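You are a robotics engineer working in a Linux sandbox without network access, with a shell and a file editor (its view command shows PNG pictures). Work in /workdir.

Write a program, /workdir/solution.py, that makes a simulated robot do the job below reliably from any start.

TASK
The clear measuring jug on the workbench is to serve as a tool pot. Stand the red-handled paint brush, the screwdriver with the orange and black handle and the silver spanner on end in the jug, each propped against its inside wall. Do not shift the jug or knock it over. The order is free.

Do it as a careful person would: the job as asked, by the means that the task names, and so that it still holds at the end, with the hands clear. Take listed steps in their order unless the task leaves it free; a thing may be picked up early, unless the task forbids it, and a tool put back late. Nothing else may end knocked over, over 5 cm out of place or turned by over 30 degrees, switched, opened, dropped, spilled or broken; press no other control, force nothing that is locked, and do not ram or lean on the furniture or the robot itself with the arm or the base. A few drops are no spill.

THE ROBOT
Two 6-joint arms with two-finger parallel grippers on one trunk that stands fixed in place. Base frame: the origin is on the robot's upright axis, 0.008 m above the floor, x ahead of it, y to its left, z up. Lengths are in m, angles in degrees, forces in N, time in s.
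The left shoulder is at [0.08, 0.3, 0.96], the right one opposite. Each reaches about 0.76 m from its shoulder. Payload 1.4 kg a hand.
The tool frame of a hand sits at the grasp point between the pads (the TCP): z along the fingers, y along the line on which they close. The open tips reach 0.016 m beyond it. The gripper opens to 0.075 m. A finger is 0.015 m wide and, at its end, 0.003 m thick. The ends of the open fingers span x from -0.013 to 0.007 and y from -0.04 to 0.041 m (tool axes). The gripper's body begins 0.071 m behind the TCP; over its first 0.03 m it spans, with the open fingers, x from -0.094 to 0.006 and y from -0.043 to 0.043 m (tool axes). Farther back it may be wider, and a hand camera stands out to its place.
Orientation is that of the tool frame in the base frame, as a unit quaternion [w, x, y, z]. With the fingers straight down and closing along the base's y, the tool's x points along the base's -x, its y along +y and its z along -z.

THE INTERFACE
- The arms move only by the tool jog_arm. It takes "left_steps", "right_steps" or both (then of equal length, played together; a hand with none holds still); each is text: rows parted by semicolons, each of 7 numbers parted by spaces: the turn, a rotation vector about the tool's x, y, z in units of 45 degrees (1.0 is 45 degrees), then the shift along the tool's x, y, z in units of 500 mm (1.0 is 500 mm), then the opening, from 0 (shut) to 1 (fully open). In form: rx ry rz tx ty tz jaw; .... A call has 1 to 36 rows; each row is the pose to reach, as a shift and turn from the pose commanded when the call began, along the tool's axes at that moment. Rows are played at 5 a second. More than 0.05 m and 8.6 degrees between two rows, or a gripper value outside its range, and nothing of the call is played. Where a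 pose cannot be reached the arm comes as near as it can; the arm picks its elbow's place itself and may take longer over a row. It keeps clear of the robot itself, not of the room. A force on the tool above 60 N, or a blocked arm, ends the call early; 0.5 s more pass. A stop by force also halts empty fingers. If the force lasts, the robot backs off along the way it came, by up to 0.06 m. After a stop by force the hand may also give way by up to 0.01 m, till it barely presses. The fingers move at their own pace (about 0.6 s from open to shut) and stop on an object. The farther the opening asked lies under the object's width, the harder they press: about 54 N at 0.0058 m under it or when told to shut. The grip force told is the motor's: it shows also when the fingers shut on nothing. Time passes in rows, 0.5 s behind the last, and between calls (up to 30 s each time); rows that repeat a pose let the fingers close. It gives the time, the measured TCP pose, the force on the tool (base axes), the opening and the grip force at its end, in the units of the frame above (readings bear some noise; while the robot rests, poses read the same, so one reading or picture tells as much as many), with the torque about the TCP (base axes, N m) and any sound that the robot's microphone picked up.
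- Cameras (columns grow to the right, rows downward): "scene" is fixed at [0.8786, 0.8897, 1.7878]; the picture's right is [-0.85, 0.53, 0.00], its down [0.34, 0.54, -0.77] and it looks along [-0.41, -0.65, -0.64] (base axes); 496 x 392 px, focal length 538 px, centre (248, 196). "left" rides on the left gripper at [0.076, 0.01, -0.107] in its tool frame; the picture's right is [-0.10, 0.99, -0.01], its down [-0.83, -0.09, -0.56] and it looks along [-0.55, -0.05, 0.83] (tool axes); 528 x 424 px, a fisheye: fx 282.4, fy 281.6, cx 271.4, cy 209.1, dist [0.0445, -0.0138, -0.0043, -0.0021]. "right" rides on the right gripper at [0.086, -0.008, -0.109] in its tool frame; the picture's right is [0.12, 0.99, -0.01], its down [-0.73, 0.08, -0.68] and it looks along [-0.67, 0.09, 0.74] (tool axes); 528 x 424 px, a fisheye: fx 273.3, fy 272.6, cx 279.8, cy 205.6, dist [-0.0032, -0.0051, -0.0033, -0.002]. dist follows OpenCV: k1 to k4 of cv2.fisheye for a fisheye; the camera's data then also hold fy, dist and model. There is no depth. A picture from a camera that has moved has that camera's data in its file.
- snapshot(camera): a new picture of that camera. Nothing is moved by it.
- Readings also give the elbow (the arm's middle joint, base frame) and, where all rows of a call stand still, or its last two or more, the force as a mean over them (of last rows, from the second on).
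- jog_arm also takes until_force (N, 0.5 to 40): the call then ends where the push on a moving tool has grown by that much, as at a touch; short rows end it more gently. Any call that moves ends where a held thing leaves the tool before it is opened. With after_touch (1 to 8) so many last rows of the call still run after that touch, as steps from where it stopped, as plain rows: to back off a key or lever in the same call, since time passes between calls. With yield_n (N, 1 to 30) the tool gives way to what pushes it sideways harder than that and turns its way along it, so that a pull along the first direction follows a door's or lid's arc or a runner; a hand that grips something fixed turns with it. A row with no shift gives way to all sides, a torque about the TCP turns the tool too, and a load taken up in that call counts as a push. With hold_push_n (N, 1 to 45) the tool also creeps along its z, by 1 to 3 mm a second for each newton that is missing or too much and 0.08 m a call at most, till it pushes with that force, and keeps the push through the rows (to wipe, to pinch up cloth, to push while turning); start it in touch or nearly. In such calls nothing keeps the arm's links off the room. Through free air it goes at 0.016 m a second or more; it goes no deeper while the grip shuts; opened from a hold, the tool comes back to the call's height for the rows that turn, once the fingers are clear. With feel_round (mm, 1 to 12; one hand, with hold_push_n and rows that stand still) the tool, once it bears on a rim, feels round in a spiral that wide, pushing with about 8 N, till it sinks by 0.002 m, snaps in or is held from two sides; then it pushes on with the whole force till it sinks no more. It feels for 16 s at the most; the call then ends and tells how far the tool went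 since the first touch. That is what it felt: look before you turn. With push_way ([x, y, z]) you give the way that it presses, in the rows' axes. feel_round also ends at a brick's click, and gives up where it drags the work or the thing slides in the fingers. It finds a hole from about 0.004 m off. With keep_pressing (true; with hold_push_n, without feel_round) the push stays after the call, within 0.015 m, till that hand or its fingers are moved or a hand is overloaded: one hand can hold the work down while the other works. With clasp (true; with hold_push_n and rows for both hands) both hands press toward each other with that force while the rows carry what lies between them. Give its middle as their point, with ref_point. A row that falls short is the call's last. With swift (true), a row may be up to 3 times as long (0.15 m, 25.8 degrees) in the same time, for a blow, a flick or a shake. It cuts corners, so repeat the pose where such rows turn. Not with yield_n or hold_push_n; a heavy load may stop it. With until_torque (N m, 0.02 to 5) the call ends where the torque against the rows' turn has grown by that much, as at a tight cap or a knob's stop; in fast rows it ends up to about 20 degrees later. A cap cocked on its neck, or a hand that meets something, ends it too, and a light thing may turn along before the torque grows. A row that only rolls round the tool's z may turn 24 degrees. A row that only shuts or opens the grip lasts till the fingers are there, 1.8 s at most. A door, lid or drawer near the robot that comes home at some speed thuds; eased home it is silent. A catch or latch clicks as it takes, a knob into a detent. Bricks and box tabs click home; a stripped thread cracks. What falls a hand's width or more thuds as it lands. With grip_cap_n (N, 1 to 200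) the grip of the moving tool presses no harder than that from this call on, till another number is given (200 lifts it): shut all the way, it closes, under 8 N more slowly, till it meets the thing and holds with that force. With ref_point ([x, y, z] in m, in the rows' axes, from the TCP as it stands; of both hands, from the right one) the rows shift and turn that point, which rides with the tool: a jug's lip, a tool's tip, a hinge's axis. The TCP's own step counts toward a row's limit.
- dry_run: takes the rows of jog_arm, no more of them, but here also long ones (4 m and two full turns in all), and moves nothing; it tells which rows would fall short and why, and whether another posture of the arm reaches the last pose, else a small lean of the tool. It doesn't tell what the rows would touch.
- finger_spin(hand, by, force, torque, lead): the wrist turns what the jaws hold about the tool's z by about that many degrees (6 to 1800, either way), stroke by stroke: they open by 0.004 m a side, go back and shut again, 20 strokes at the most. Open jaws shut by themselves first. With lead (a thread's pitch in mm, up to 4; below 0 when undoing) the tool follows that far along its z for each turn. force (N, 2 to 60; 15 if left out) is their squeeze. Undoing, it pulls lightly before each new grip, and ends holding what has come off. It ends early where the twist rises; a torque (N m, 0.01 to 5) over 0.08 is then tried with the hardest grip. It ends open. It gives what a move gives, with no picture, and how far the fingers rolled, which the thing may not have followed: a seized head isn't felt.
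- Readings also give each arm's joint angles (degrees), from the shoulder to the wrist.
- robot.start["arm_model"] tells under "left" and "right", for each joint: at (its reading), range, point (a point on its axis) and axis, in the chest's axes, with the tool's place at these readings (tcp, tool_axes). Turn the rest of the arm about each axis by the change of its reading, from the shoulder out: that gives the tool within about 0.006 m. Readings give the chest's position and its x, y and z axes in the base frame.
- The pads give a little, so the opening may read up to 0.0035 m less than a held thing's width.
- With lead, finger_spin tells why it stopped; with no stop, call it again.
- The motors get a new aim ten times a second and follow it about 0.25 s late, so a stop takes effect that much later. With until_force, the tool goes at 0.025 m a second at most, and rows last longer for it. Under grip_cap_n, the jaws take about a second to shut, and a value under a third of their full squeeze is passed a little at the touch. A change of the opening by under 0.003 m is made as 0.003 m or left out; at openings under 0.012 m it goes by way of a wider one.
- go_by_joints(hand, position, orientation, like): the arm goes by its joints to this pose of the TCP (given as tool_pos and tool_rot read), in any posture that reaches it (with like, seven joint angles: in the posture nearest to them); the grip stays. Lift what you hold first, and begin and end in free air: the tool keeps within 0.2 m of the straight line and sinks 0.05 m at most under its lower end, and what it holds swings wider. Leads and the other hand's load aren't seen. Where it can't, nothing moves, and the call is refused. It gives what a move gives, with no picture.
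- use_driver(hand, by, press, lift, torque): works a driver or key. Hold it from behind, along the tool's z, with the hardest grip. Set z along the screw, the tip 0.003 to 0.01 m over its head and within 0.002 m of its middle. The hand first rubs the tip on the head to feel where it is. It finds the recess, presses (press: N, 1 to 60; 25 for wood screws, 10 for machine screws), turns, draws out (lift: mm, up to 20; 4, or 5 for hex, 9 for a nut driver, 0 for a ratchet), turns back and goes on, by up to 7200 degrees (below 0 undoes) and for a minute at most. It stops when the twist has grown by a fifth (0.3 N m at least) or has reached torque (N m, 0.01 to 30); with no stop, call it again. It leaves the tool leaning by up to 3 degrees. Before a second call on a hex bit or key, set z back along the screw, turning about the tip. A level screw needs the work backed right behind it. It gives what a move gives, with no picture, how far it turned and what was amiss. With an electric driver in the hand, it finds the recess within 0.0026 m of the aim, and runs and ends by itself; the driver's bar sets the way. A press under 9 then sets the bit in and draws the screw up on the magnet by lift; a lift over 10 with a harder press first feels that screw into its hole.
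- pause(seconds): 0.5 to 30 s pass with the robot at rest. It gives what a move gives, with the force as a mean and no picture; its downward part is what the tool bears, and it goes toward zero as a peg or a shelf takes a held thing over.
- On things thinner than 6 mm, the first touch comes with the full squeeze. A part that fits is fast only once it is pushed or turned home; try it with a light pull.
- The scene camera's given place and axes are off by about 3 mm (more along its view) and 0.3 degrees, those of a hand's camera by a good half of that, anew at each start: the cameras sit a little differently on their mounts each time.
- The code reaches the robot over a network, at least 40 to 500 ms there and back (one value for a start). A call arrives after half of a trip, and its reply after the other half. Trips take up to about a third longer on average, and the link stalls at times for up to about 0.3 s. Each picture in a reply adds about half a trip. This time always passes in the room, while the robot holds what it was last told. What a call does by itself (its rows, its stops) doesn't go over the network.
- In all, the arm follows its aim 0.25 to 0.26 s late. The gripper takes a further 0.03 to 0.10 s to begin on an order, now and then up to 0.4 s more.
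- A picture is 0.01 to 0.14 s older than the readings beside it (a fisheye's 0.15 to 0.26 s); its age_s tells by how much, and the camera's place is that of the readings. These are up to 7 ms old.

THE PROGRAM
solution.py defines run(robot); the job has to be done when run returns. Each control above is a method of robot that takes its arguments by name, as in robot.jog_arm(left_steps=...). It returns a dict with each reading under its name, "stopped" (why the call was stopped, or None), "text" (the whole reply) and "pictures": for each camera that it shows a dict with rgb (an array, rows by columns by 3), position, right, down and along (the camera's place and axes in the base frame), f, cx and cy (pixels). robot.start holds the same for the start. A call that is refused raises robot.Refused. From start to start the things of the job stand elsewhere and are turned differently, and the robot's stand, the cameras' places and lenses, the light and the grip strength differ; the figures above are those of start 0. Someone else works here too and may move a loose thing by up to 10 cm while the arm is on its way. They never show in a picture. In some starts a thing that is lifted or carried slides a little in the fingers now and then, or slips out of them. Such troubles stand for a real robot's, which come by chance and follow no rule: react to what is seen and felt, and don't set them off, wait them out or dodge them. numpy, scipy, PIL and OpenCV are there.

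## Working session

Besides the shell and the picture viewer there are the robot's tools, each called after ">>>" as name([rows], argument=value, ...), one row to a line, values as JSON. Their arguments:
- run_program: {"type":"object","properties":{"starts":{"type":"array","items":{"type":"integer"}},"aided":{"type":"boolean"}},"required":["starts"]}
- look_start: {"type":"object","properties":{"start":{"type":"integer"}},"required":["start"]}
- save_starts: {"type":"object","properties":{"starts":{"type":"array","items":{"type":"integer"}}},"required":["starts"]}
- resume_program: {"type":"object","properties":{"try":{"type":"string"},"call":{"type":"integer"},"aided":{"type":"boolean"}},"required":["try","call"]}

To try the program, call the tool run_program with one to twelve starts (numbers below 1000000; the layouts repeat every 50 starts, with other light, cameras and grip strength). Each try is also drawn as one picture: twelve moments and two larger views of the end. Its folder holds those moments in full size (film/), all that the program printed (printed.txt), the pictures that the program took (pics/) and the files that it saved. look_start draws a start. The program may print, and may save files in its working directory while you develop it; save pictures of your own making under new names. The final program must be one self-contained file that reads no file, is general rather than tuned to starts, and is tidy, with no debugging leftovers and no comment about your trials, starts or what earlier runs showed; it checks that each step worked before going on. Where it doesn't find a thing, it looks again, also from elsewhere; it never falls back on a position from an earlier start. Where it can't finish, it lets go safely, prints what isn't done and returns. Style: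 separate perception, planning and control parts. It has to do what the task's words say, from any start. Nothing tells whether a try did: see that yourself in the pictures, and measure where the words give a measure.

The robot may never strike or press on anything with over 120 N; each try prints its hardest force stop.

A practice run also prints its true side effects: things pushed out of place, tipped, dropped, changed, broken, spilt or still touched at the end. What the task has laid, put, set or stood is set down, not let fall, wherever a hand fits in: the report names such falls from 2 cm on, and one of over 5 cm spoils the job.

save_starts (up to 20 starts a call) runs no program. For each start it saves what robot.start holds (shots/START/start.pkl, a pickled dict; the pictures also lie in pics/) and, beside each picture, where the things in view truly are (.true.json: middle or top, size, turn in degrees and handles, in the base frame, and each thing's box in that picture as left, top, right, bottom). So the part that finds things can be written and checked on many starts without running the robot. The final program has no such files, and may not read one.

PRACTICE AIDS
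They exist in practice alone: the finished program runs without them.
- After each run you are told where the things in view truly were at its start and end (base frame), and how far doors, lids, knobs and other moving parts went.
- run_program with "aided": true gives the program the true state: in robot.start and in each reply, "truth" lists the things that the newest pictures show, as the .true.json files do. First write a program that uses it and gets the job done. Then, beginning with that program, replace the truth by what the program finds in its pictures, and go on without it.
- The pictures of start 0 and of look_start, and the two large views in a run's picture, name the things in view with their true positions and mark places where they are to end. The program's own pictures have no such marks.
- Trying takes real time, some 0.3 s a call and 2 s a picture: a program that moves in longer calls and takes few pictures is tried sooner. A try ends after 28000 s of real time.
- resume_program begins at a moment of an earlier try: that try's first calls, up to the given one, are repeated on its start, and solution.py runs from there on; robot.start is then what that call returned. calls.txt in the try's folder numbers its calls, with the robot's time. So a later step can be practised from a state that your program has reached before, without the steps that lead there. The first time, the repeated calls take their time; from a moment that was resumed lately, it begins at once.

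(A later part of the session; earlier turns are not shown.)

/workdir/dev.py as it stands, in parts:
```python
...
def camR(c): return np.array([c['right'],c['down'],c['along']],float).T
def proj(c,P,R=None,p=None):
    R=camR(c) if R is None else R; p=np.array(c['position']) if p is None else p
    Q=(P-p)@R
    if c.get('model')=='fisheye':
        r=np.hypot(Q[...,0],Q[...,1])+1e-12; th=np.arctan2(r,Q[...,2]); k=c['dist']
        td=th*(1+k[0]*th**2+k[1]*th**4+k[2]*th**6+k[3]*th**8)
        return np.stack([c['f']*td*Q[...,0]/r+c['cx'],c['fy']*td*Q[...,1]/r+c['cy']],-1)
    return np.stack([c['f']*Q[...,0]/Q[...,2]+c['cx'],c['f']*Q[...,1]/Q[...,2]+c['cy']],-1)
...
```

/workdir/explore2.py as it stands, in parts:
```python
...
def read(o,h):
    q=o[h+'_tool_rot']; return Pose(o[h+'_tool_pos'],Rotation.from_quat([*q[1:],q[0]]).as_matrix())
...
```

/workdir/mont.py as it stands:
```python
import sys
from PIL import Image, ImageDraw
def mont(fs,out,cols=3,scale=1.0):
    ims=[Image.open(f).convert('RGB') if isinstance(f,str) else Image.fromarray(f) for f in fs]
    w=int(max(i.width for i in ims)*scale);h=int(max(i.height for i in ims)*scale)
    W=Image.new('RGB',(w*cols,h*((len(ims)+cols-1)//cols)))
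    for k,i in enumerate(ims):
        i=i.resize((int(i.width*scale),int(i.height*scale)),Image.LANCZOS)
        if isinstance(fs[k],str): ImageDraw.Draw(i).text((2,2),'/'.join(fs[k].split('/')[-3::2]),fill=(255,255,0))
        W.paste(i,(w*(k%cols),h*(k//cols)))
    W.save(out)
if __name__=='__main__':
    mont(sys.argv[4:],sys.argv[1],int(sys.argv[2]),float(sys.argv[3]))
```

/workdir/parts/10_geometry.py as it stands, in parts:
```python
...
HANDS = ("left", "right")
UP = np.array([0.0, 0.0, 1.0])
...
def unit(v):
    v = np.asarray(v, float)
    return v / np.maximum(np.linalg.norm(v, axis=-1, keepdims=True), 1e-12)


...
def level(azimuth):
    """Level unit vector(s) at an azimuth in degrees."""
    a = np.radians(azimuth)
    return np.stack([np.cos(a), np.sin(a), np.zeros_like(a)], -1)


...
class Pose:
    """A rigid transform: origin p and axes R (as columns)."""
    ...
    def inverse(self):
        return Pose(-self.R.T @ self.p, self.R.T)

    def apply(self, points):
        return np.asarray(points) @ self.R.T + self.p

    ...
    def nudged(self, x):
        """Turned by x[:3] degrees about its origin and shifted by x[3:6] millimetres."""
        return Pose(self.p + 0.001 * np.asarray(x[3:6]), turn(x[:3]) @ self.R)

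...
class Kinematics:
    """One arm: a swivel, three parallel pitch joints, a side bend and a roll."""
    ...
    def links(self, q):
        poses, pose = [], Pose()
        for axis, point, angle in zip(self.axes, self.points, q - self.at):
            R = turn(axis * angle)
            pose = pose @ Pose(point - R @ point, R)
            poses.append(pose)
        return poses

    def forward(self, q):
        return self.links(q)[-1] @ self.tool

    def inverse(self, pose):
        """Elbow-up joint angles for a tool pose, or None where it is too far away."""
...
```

View /workdir/pics/a.png

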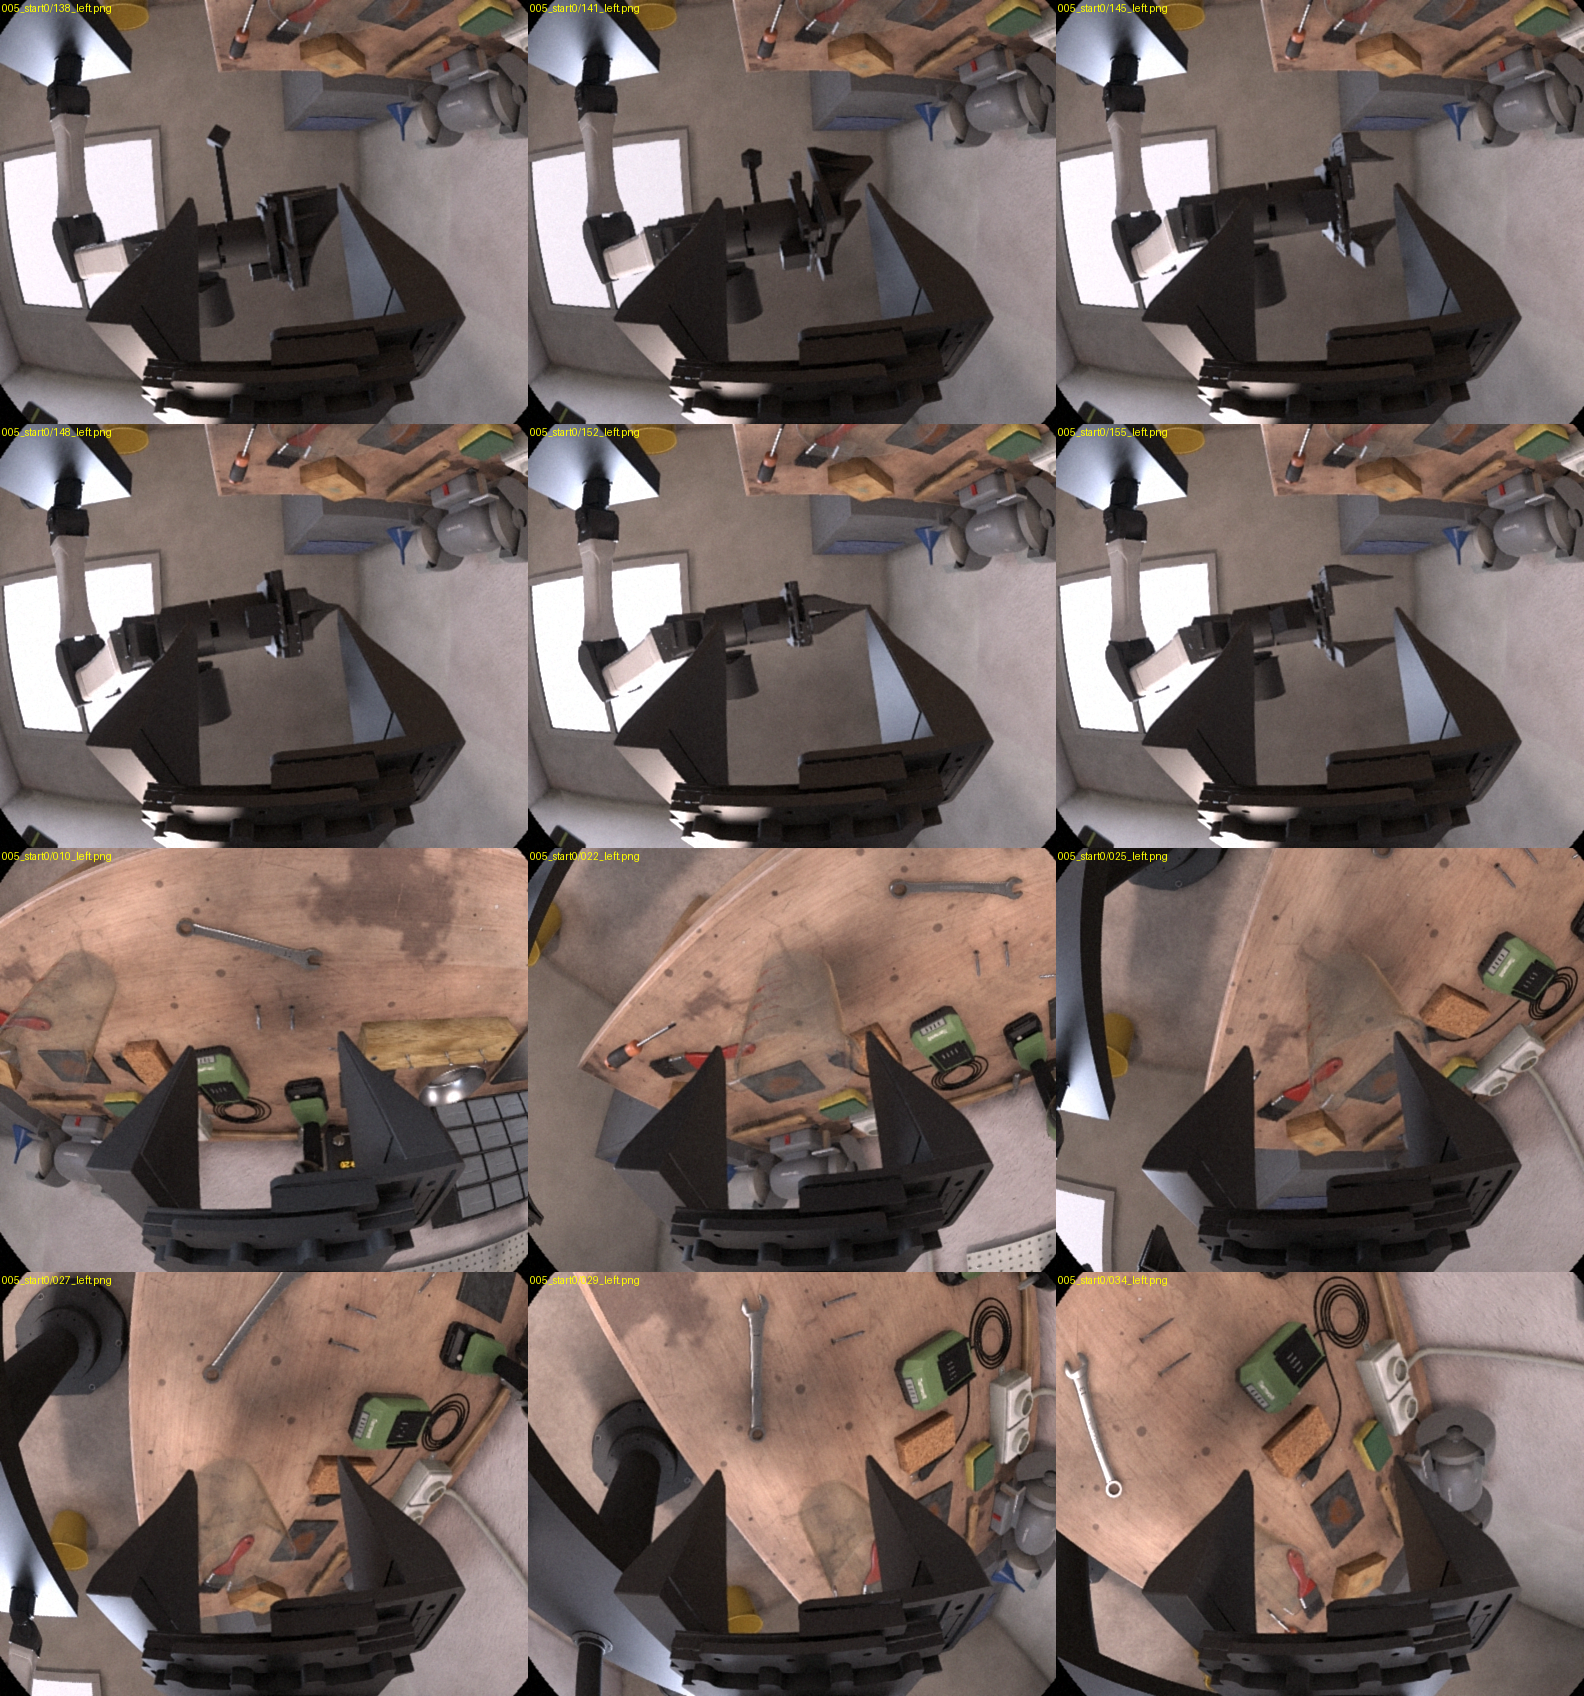

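```bash
cd /workdir; cat > ba.py <<'E'
import sys,pickle,time
exec(open('parts/10_geometry.py').read())
from dev import camR,proj
np.set_printoptions(precision=2,suppress=True,linewidth=170)
def rays(c,uv):
    x=(uv[...,0]-c['cx'])/c['f'];y=(uv[...,1]-c['cy'])/c.get('fy',c['f'])
    if c.get('model')!='fisheye': return unit(np.stack([x,y,np.ones_like(x)],-1))
    td=np.hypot(x,y)+1e-12;k=c['dist'];T=np.linspace(0,1.5,3000)
    th=np.interp(td,T*(1+k[0]*T**2+k[1]*T**4+k[2]*T**6+k[3]*T**8),T)
    return np.stack([np.sin(th)*x/td,np.sin(th)*y/td,np.cos(th)],-1)
def load(run):
    L=pickle.load(open(run+'/log.pkl','rb'));st=L[0][1]
    V=[l for l in L[1:] if l[0]!='scene'][:52]
    return st,V
def pairs(V):
    masks={}
    for h in HANDS:
        A=np.array([v[1]['rgb'].mean(2) for v in V if v[0]==h]); m=(np.percentile(A,60,axis=0)>85)
        m[330:]=0
        masks[h]=cv2.erode(cv2.morphologyEx(m.astype(np.uint8),cv2.MORPH_OPEN,np.ones((25,25))),np.ones((15,15)))
    sift=cv2.SIFT_create(1500,contrastThreshold=.012);F=[]
    for v in V:
        k,d=sift.detectAndCompute(cv2.cvtColor(v[1]['rgb'],cv2.COLOR_RGB2GRAY),masks[v[0]])
        d=np.sqrt(d/d.sum(1,keepdims=True))
        F.append((rays(v[1],np.array([p.pt for p in k])+.25),d))
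    M=[]
    for i in range(len(V)):
        for j in range(i):
            a=F[i][0]@camR(V[i][1]).T;b=F[j][0]@camR(V[j][1]).T
            t=V[i][1]['position']-V[j][1]['position']
            D=F[i][1]@F[j][1].T;o=np.argsort(-D,1)[:,:2];r=np.arange(len(o))
            d=np.sqrt(np.maximum(2-2*D[r[:,None],o],0))
            ok=(d[:,0]<.75*d[:,1])&(D.argmax(0)[o[:,0]]==r)
            ia,ib=r[ok],o[ok,0]
            if len(ia)<15 or np.linalg.norm(t)<.03: continue
            pa,pb=F[i][0][ia],F[j][0][ib]
            E,m=cv2.findEssentialMat(pa[:,:2]/pa[:,2:],pb[:,:2]/pb[:,2:],np.eye(3),cv2.RANSAC,.999,.005)
            m=m.ravel()>0
            if m.sum()>=14: M+= [(i,j,*x,*y) for x,y in list(zip(pa[m],pb[m]))[::max(1,m.sum()//40)]]
    return np.array(M)
def epi(M,P):
    R=np.array([p.R for p in P]);c=np.array([p.p for p in P]);i=M[:,0].astype(int);j=M[:,1].astype(int)
    a=np.einsum('nij,nj->ni',R[i],M[:,2:5]);b=np.einsum('nij,nj->ni',R[j],M[:,5:8]);t=unit(c[i]-c[j])
    na,nb=np.cross(t,a),np.cross(t,b)
    return 280*(na*b).sum(1)/np.sqrt((na**2).sum(1)+(nb**2).sum(1))
def gn(res,x,n,it=15,sc=.5,cols=None):
    for k in range(it):
        r=res(x);J=np.stack([(res(x+1e-3*e)-r)/1e-3 for e in np.eye(len(x))],1)
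        w=np.ones(len(r));s=max(sc,10*.5**k);w[:n]=1/(1+(r[:n]/s)**2)
        x=x-np.linalg.solve(J.T@(J*w[:,None]),J.T@(w*r))
    return x,res(x)
if __name__=='__main__':
    run=sys.argv[1];st,V=load(run);M=pairs(V);print(len(M))
    P0=[Pose(v[1]['position'],Rotation.from_matrix(camR(v[1])).as_matrix()) for v in V]
    def res(x):
        x=x.reshape(-1,6);return np.r_[epi(M,[p.nudged(d) for p,d in zip(P0,x)]),(x/[10,10,10,10,10,10]).ravel()]
    x,r=gn(res,np.zeros(6*len(V)),len(M),12);x=x.reshape(-1,6);print(np.median(abs(r[:len(M)])))
    pickle.dump((M,x),open(run+'/ba.pkl','wb'))
    if len(sys.argv)>2:
      for k,v in enumerate(V): print(v[0][0],np.array(v[2][v[0]+'_joint angles'])[Kinematics.USED].round(),x[k].round(1),((M[:,0]==k)|(M[:,1]==k)).sum())
E
time python3 ba.py runs/005_start0 v; python3 ba.py runs/005_start1; python3 ba.py runs/005_start2
```

```text
18805
0.1956500710579938
l [-1.  1. 88. 81. 89. -1.] [-2.2 -0.4  1.6  1.3 -1.7  1.4] 579
l [ 0. 14. 69. 78. 90.  0.] [-2.4 -0.2  1.2  1.  -0.9  2.1] 674
l [ 0. 35. 49. 76. 90.  0.] [-2.3 -0.2  1.2  1.8 -0.5  3. ] 817
l [ 0. 15. 66. 78. 90.  0.] [-2.4 -0.2  1.1  1.1 -1.7  2.1] 749
l [15. 15. 68. 78. 90.  0.] [-2.1  0.5  1.1 -0.2 -0.8  0.8] 1067
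l [ 0. 14. 68. 79. 90.  0.] [-2.3 -0.2  1.   0.8 -2.7  1.9] 750
l [30. 20. 59. 80. 90.  0.] [-1.7  1.1  1.1 -1.3 -0.2  0.3] 807
l [ 33.  19.  62.  79.  91. -26.] [-1.6  1.3  1.3 -2.1  2.8 -2.6] 744
l [ 16.  15.  68.  77.  92. -54.] [-2.   0.7  1.1 -1.8  1.6 -2.2] 847
l [ 13.   7.  80.  73.  93. -93.] [-2.1  0.5  1.  -1.2  4.3 -2.7] 711
l [ 17.   7.  77.  66.  94. -94.] [-2.1  0.8  0.8  0.1  6.7 -3.4] 665
l [ 17.  15.  70.  50.  95. -95.] [-2.1  0.8 -0.2  1.1  4.4 -3.9] 429
l [-5. 16. 68. 76. 88. 44.] [-2.2 -0.6  0.9  3.6 -1.8  6.1] 965
l [ 2.  8. 79. 74. 87. 93.] [-2.  -0.4  1.2  4.6  3.7  6.5] 650
l [23.  8. 77. 66. 87. 94.] [-1.8  0.6  0.8  3.5  3.5  4.8] 750
l [30. 16. 64. 59. 90.  1.] [-1.8  1.2  0.1 -1.6  1.2 -0.6] 895
l [30. 16. 73. 31. 90. -0.] [-1.4  1.2 -0.8 -1.9  1.5 -2.3] 744
l [30.  4. 97. -1. 90. -0.] [-0.8  1.1 -1.8 -3.5  0.3 -0.6] 405
l [ 33.   4.  98.  -3.  92. -24.] [-0.9  0.9 -1.6 -0.   0.2 -6.4] 541
l [  8.  21.  63.  36.  42. -24.] [-1.5  0.9 -0.4 -9.2 -4.9 -7.2] 450
l [ 52.  22.  63.  36. 137.  24.] [-1.   1.4 -1.1  0.2 -3.   5.3] 483
l [ 0.  4. 79. 56. 91.  1.] [-2.4 -0.2  0.   0.5 -2.6  0.9] 804
l [ 0. 29. 70. 72. 90.  0.] [-2.2 -0.3  1.6  2.2 -1.1  2.5] 521
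l [ 0. 41. 55. 84. 90. -0.] [-2.  -0.4  1.9  2.8 -1.5  2.7] 393
l [-6. 32. 71. 78. 90. 74.] [-1.7 -0.7  1.9  9.4  1.   6.4] 135
l [-0. 14. 68. 78. 90.  1.] [-2.3 -0.2  1.2  1.  -1.3  2.1] 704
r [-0.  1. 88. 81. 90. -0.] [-0.5 -0.7  0.7  0.2 -1.9 -2.4] 754
r [ 0. 14. 69. 78. 90. -0.] [-0.5 -0.5  0.6 -0.3 -1.9 -1.4] 742
r [ 0. 35. 48. 77. 90.  0.] [-0.6 -0.4  0.5 -0.2 -1.2 -0.1] 989
r [-0. 16. 67. 78. 90.  0.] [-0.6 -0.4  0.8 -0.2 -0.9 -1.6] 864
r [15. 14. 68. 78. 90.  0.] [-0.8 -0.8  0.6  0.7 -1.7 -1.1] 1093
r [-0. 14. 67. 79. 90.  0.] [-0.7 -0.5  0.6 -0.7 -1.3 -1.6] 910
r [30. 19. 61. 80. 90.  0.] [-0.9 -1.1  0.6  1.3 -1.6 -0.5] 1029
r [ 33.  19.  62.  80.  91. -27.] [-0.9 -1.1  0.5  2.3 -0.9  0.6] 941
r [ 17.  15.  69.  77.  92. -54.] [-0.7 -0.7  0.7  0.9  1.6  1.5] 972
r [ 13.   7.  80.  73.  93. -92.] [-0.8 -0.7  0.6 -0.1  4.2  2.1] 903
r [ 17.   7.  77.  66.  94. -94.] [-0.8 -0.7  0.2 -1.   1.9  2.2] 814
r [ 17.  15.  70.  50.  94. -96.] [-0.9 -0.6  0.2 -2.6  3.9  2.3] 487
r [-5. 16. 67. 76. 89. 45.] [-0.8 -0.4  0.7 -3.1  0.3 -2.9] 1125
r [ 2.  7. 80. 73. 87. 93.] [-0.9 -0.5  0.5 -3.3  0.3 -3.2] 786
r [22.  7. 77. 66. 86. 93.] [-1.1 -0.9  0.3 -2.5 -0.6 -3.4] 760
r [30. 18. 62. 60. 90.  0.] [-1.  -1.1  0.1  0.6 -2.8 -0.7] 1004
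r [30. 17. 73. 31. 90.  0.] [-1.1 -0.9 -0.2  1.1 -2.2 -1.1] 798
r [30.  4. 96. -1. 90.  0.] [-0.9 -0.8 -0.6  0.1 -1.6 -1.1] 338
r [ 33.   4.  99.  -2.  92. -25.] [-0.9 -0.8 -0.6  0.7 -1.3  0.2] 638
r [  7.  21.  64.  35.  42. -24.] [-0.6 -1.  -0.5 -1.3  1.4 -1.2] 352
r [ 52.  22.  62.  37. 138.  24.] [-1.4 -0.7 -0.3 -2.9 -1.   1.9] 402
r [ 0.  4. 80. 55. 91.  1.] [-0.8 -0.4  0.3 -0.8 -0.7 -1.9] 1071
r [ 0. 28. 70. 72. 90. -0.] [-0.7 -0.5  0.9  0.8  0.5 -0.5] 747
r [ 0. 41. 55. 84. 90. -0.] [-0.5 -0.6  1.   1.3 -0.5 -0. ] 668
r [-6. 33. 70. 78. 90. 74.] [-0.6 -0.4  1.1 -2.7  3.3 -1.3] 338
r [ 0. 14. 68. 78. 90.  1.] [-0.6 -0.4  0.4 -0.4 -2.  -1.8] 806
14732
0.1972068902111227
10495
0.19338763060026784
real	0m36.784s
user	0m56.978s
sys	0m1.221s
```

```bash
cd /workdir; cat > ba2.py <<'E'
from ba import *
def torques(k,q):
    L=k.links(q);m=[(1,(k.points[1]+k.points[2])/2,1.4),(2,(k.points[2]+k.points[3])/2,1.0),(3,k.points[4],.47),(4,k.points[5],.4),(5,k.points[5]-[0,0,.05],.7)]
    return np.array([sum(np.cross(L[i].apply(p)-L[j].apply(k.points[j]),[0,0,-9.8*w])@(L[j].R@k.axes[j]) for i,p,w in m if i>=j) for j in range(6)])
for run in sys.argv[1:]:
    st,V=load(run);M,X=pickle.load(open(run+'/ba.pkl','rb'))
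    K={h:Kinematics(st['arm_model'][h],Pose(st['chest position'])) for h in HANDS}
    P0=[Pose(v[1]['position'],Rotation.from_matrix(camR(v[1])).as_matrix()) for v in V]
    Q=[np.array(v[2][v[0]+'_joint angles'])[Kinematics.USED] for v in V]
    C=[K[v[0]].forward(q).inverse()@p for v,q,p in zip(V,Q,P0)]
    TQ=[torques(K[v[0]],q) for v,q in zip(V,Q)]
    for name,sig in (('off',[3]*6+[.2]*3+[2]*3+[1e-3]*6),('off+sag',[3]*6+[.2]*3+[2]*3+[.01,.3,.3,.3,.3,.3])):
        def poses(x):
            x=dict(zip(HANDS,x.reshape(2,-1)))
            return [K[v[0]].forward(q+x[v[0]][:6]+tq*x[v[0]][12:])@c.nudged(x[v[0]][6:12]) for v,q,c,tq in zip(V,Q,C,TQ)]
        x,r=gn(lambda x:np.r_[epi(M,poses(x)),1.5*x/np.tile(sig,2)],np.zeros(36),len(M),10)
        print(run,name,np.median(abs(r[:len(M)])));print(x.reshape(2,-1))
    P=poses(x)
    y,r=gn(lambda y:np.r_[epi(M,[p.nudged(d) for p,d in zip(P,y.reshape(-1,6))]),(y.reshape(-1,6)/[1,1,1,3,3,3]).ravel()],np.zeros(6*len(V)),len(M),7)
    y=y.reshape(-1,6);print('left over',y.std(0),abs(y).max(0))
E
python3 ba2.py runs/005_start0 runs/005_start1 runs/005_start2
```

```text
runs/005_start0 off 0.3806697579367511
[[-0.6   0.97 -0.15  0.26 -2.21  1.75  0.16 -0.09  0.03  0.94 -1.25 -4.58  0.    0.    0.    0.    0.   -0.  ]
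 [ 0.22  0.97 -0.44  0.42  0.92 -0.85 -0.1  -0.23  0.03  1.06 -1.73 -4.17  0.    0.    0.    0.   -0.    0.  ]]
runs/005_start0 off+sag 0.3626489064856502
[[-0.49  0.18  0.05  0.17 -2.17  1.75  0.17 -0.06  0.02  0.66 -1.19 -0.96  0.    0.02  0.01  0.27  0.55 -0.  ]
 [ 0.2  -0.26 -0.77  0.62  0.91 -0.85 -0.08 -0.15  0.02  0.07 -1.51 -0.56  0.    0.05  0.12  0.09  0.31  0.  ]]
left over [0.08 0.11 0.12 0.82 1.1  1.09] [0.18 0.55 0.45 4.2  5.36 6.3 ]
runs/005_start1 off 0.3615294577517618
[[ 0.28  1.77 -1.45 -0.47 -1.6  -3.45 -0.02 -0.09  0.04  0.17 -1.27 -5.82  0.    0.    0.    0.   -0.    0.  ]
 [-1.16  1.24 -0.5   1.12 -0.78 -0.84 -0.12 -0.18  0.03 -0.62 -1.99 -3.7   0.    0.    0.    0.   -0.    0.  ]]
runs/005_start1 off+sag 0.3488807806261033
[[ 0.28  0.84 -1.92 -0.23 -1.59 -3.45 -0.01 -0.05  0.04 -0.46 -1.28 -2.7   0.    0.04  0.1   0.09  0.26 -0.  ]
 [-1.06  0.53 -1.95  1.69 -0.79 -0.81 -0.06 -0.1   0.03 -1.29 -1.64 -0.95  0.    0.03  0.21 -0.04  0.25  0.  ]]
left over [0.09 0.08 0.14 0.49 0.74 0.55] [0.34 0.22 0.44 1.63 2.27 1.28]
runs/005_start2 off 0.4117779473901165
[[-0.04  1.15 -0.62  2.41  0.77 -1.38  0.21 -0.14  0.01 -0.61 -0.32 -2.87  0.    0.    0.    0.   -0.    0.  ]
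 [ 0.09  0.57  0.13  1.31 -0.96  2.31 -0.03 -0.06  0.05  0.35 -1.7  -5.54  0.    0.    0.    0.    0.    0.  ]]
runs/005_start2 off+sag 0.39140166648019536
[[ 0.07  0.02 -0.54  2.36  0.78 -1.39  0.22 -0.09  0.   -1.21 -0.34  0.38  0.    0.05  0.06  0.2   0.4   0.  ]
 [ 0.19 -0.64 -0.16  1.38 -0.96  2.35  0.02  0.03  0.04 -0.49 -1.49 -2.51  0.    0.05  0.11  0.13  0.24  0.  ]]
left over [0.14 0.15 0.19 0.8  1.03 1.23] [0.51 0.44 0.47 3.41 4.66 4.19]
```

```bash
cd /workdir; cat > meas.py <<'E'
from ba import *
exec(open('ba2.py').read().split('for run in')[0])
run='runs/005_start0'
L=pickle.load(open(run+'/log.pkl','rb'));st=L[0][1]
K={h:Kinematics(st['arm_model'][h],Pose(st['chest position'])) for h in HANDS}
X={'left':np.array([-0.49,0.18,0.05,0.17,-2.17,1.75,0.17,-0.06,0.02,0.66,-1.19,-0.96,0,.02,.01,.27,.55,0]),'right':np.array([0.2,-0.26,-0.77,0.62,0.91,-0.85,-0.08,-0.15,0.02,0.07,-1.51,-0.56,0,.05,.12,.09,.31,0])}
def tool(o,h):
    q=np.array(o[h+'_joint angles'])[Kinematics.USED];return K[h].forward(q+X[h][:6]+torques(K[h],q)*X[h][12:]),K[h].forward(q)
def cam(v):
    t,r=tool(v[2],v[0]);return t@(r.inverse()@Pose(v[1]['position'],camR(v[1]))).nudged(X[v[0]][6:12])
def plane(v,o,a,b,ra,rb,res=.0004,gam=1,step=.02):
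    A,B=np.meshgrid(np.arange(*ra,res),np.arange(*rb,res));P=o+A[...,None]*a+B[...,None]*b;c=cam(v)
    im=cv2.remap(v[1]['rgb'],proj(v[1],P,c.R,c.p).astype(np.float32)-.5,None,cv2.INTER_CUBIC)
    im=(255*(im/255)**gam).astype(np.uint8)
    for x in np.arange(np.ceil(ra[0]/step)*step,ra[1],step):
        cv2.putText(im,'%d'%round(x*1000),(int((x-ra[0])/res)-10,10),0,.35,(0,255,255))
        for y in np.arange(np.ceil(rb[0]/step)*step,rb[1],step):
            cv2.circle(im,(round((x-ra[0])/res),round((y-rb[0])/res)),1,(0,255,0),-1)
            cv2.putText(im,'%d'%round(y*1000),(0,int((y-rb[0])/res)+4),0,.35,(0,255,255))
    return im
if __name__=='__main__':
    from mont import mont
    ims=[]
    for v,ax,off in ((L[-6],0,(0,.04,0)),(L[-6],0,(0,0,0)),(L[-4],1,(-.04,0,0)),(L[-3],1,(-.06,0,0)),(L[-2],1,(0,0,0)),(L[-1],1,(0,0,0))):
        t=tool(v[2],'right')[0]
        ims.append(plane(v,t.apply(off),t.R[:,2],t.R[:,ax],(-.25,.03),(-.13,.13) if ax==0 else (-.1,.1),.0005,.6))
    mont(ims,'pics/a.png',3)
E
python3 meas.py
```

```text
(no output)
```

View /workdir/pics/a.png

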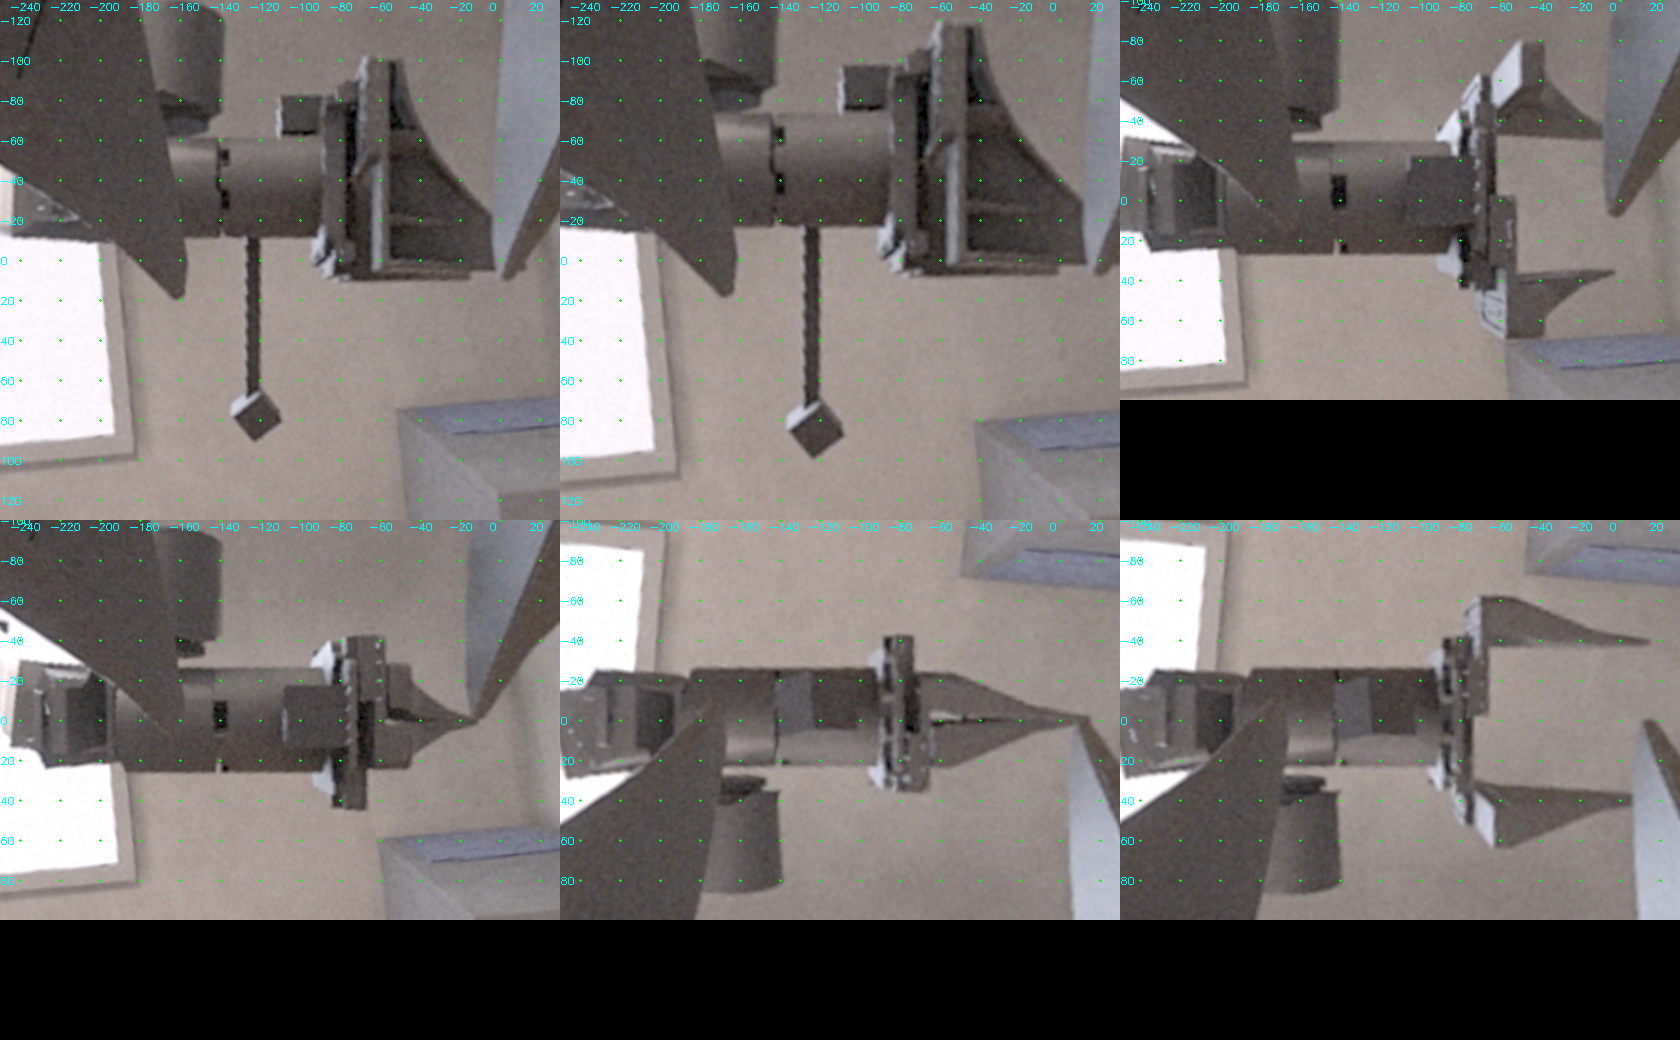

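```bash
cd /workdir; cat > meas2.py <<'E'
from meas import *
from mont import mont
st,V=load(run);M,_=pickle.load(open(run+'/ba.pkl','rb'))
P=[cam(v) for v in V]
R=np.array([p.R for p in P]);c=np.array([p.p for p in P]);i=M[:,0].astype(int);j=M[:,1].astype(int)
a=np.einsum('nij,nj->ni',R[i],M[:,2:5]);b=np.einsum('nij,nj->ni',R[j],M[:,5:8]);n=np.cross(a,b);t=c[j]-c[i]
s=(np.cross(t,b)*n).sum(1)/(n*n).sum(1);Y=c[i]+s[:,None]*a
ok=(abs(epi(M,P))<1)&(np.linalg.norm(n,axis=1)>.2)&(abs(Y[:,2]-.851)<.012)&(Y[:,0]<.7)
A=np.c_[np.ones(ok.sum()),Y[ok,0]-.5,Y[ok,1]];f=least_squares(lambda x:(A@x-Y[ok,2])*1000,[.85,0,0],loss='cauchy');print(ok.sum(),f.x*1000,np.median(abs(f.fun)))
z0=f.x[0]
ims=[]
J=np.array([.491,.040,z0])
L4=pickle.load(open('runs/004_start0/log.pkl','rb'))
print([(k,l[0]) for k,l in enumerate(L4)])
for v in (V[6],V[2],V[22],V[26+6],L4[5],L4[10]):
    d=J-cam(v).p;d[2]=0;d=unit(d)
    ims.append(plane(v,J,np.cross(d,UP),-UP,(-.12,.12),(-.19,.04),.0005))
for v,C,yaw,h in ((L4[14],(.533,-.199),-105,.009),(L4[12],(.533,-.199),-105,.009),(V[26],(.434,-.258),83,.012),(V[26+22],(.434,-.258),83,.012),(V[22],(.47,.278),68,.005),(V[10],(.47,.278),68,.005)):
    ims.append(plane(v,np.array([*C,z0+h]),level(yaw),level(yaw-90),(-.12,.12),(-.05,.05),.0005))
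mont(ims[:6],'pics/a.png',3);mont(ims[6:],'pics/b.png',2,1.6)
E
python3 meas2.py
```

```text
3712 [851.11  -1.91  -5.8 ] 1.8952061271270693
[(0, 'start'), (1, 'scene'), (2, 'left'), (3, 'left'), (4, 'left'), (5, 'left'), (6, 'left'), (7, 'right'), (8, 'right'), (9, 'right'), (10, 'right'), (11, 'right'), (12, 'right'), (13, 'right'), (14, 'right'), (15, 'right'), (16, 'right'), (17, 'right'), (18, 'scene')]
```

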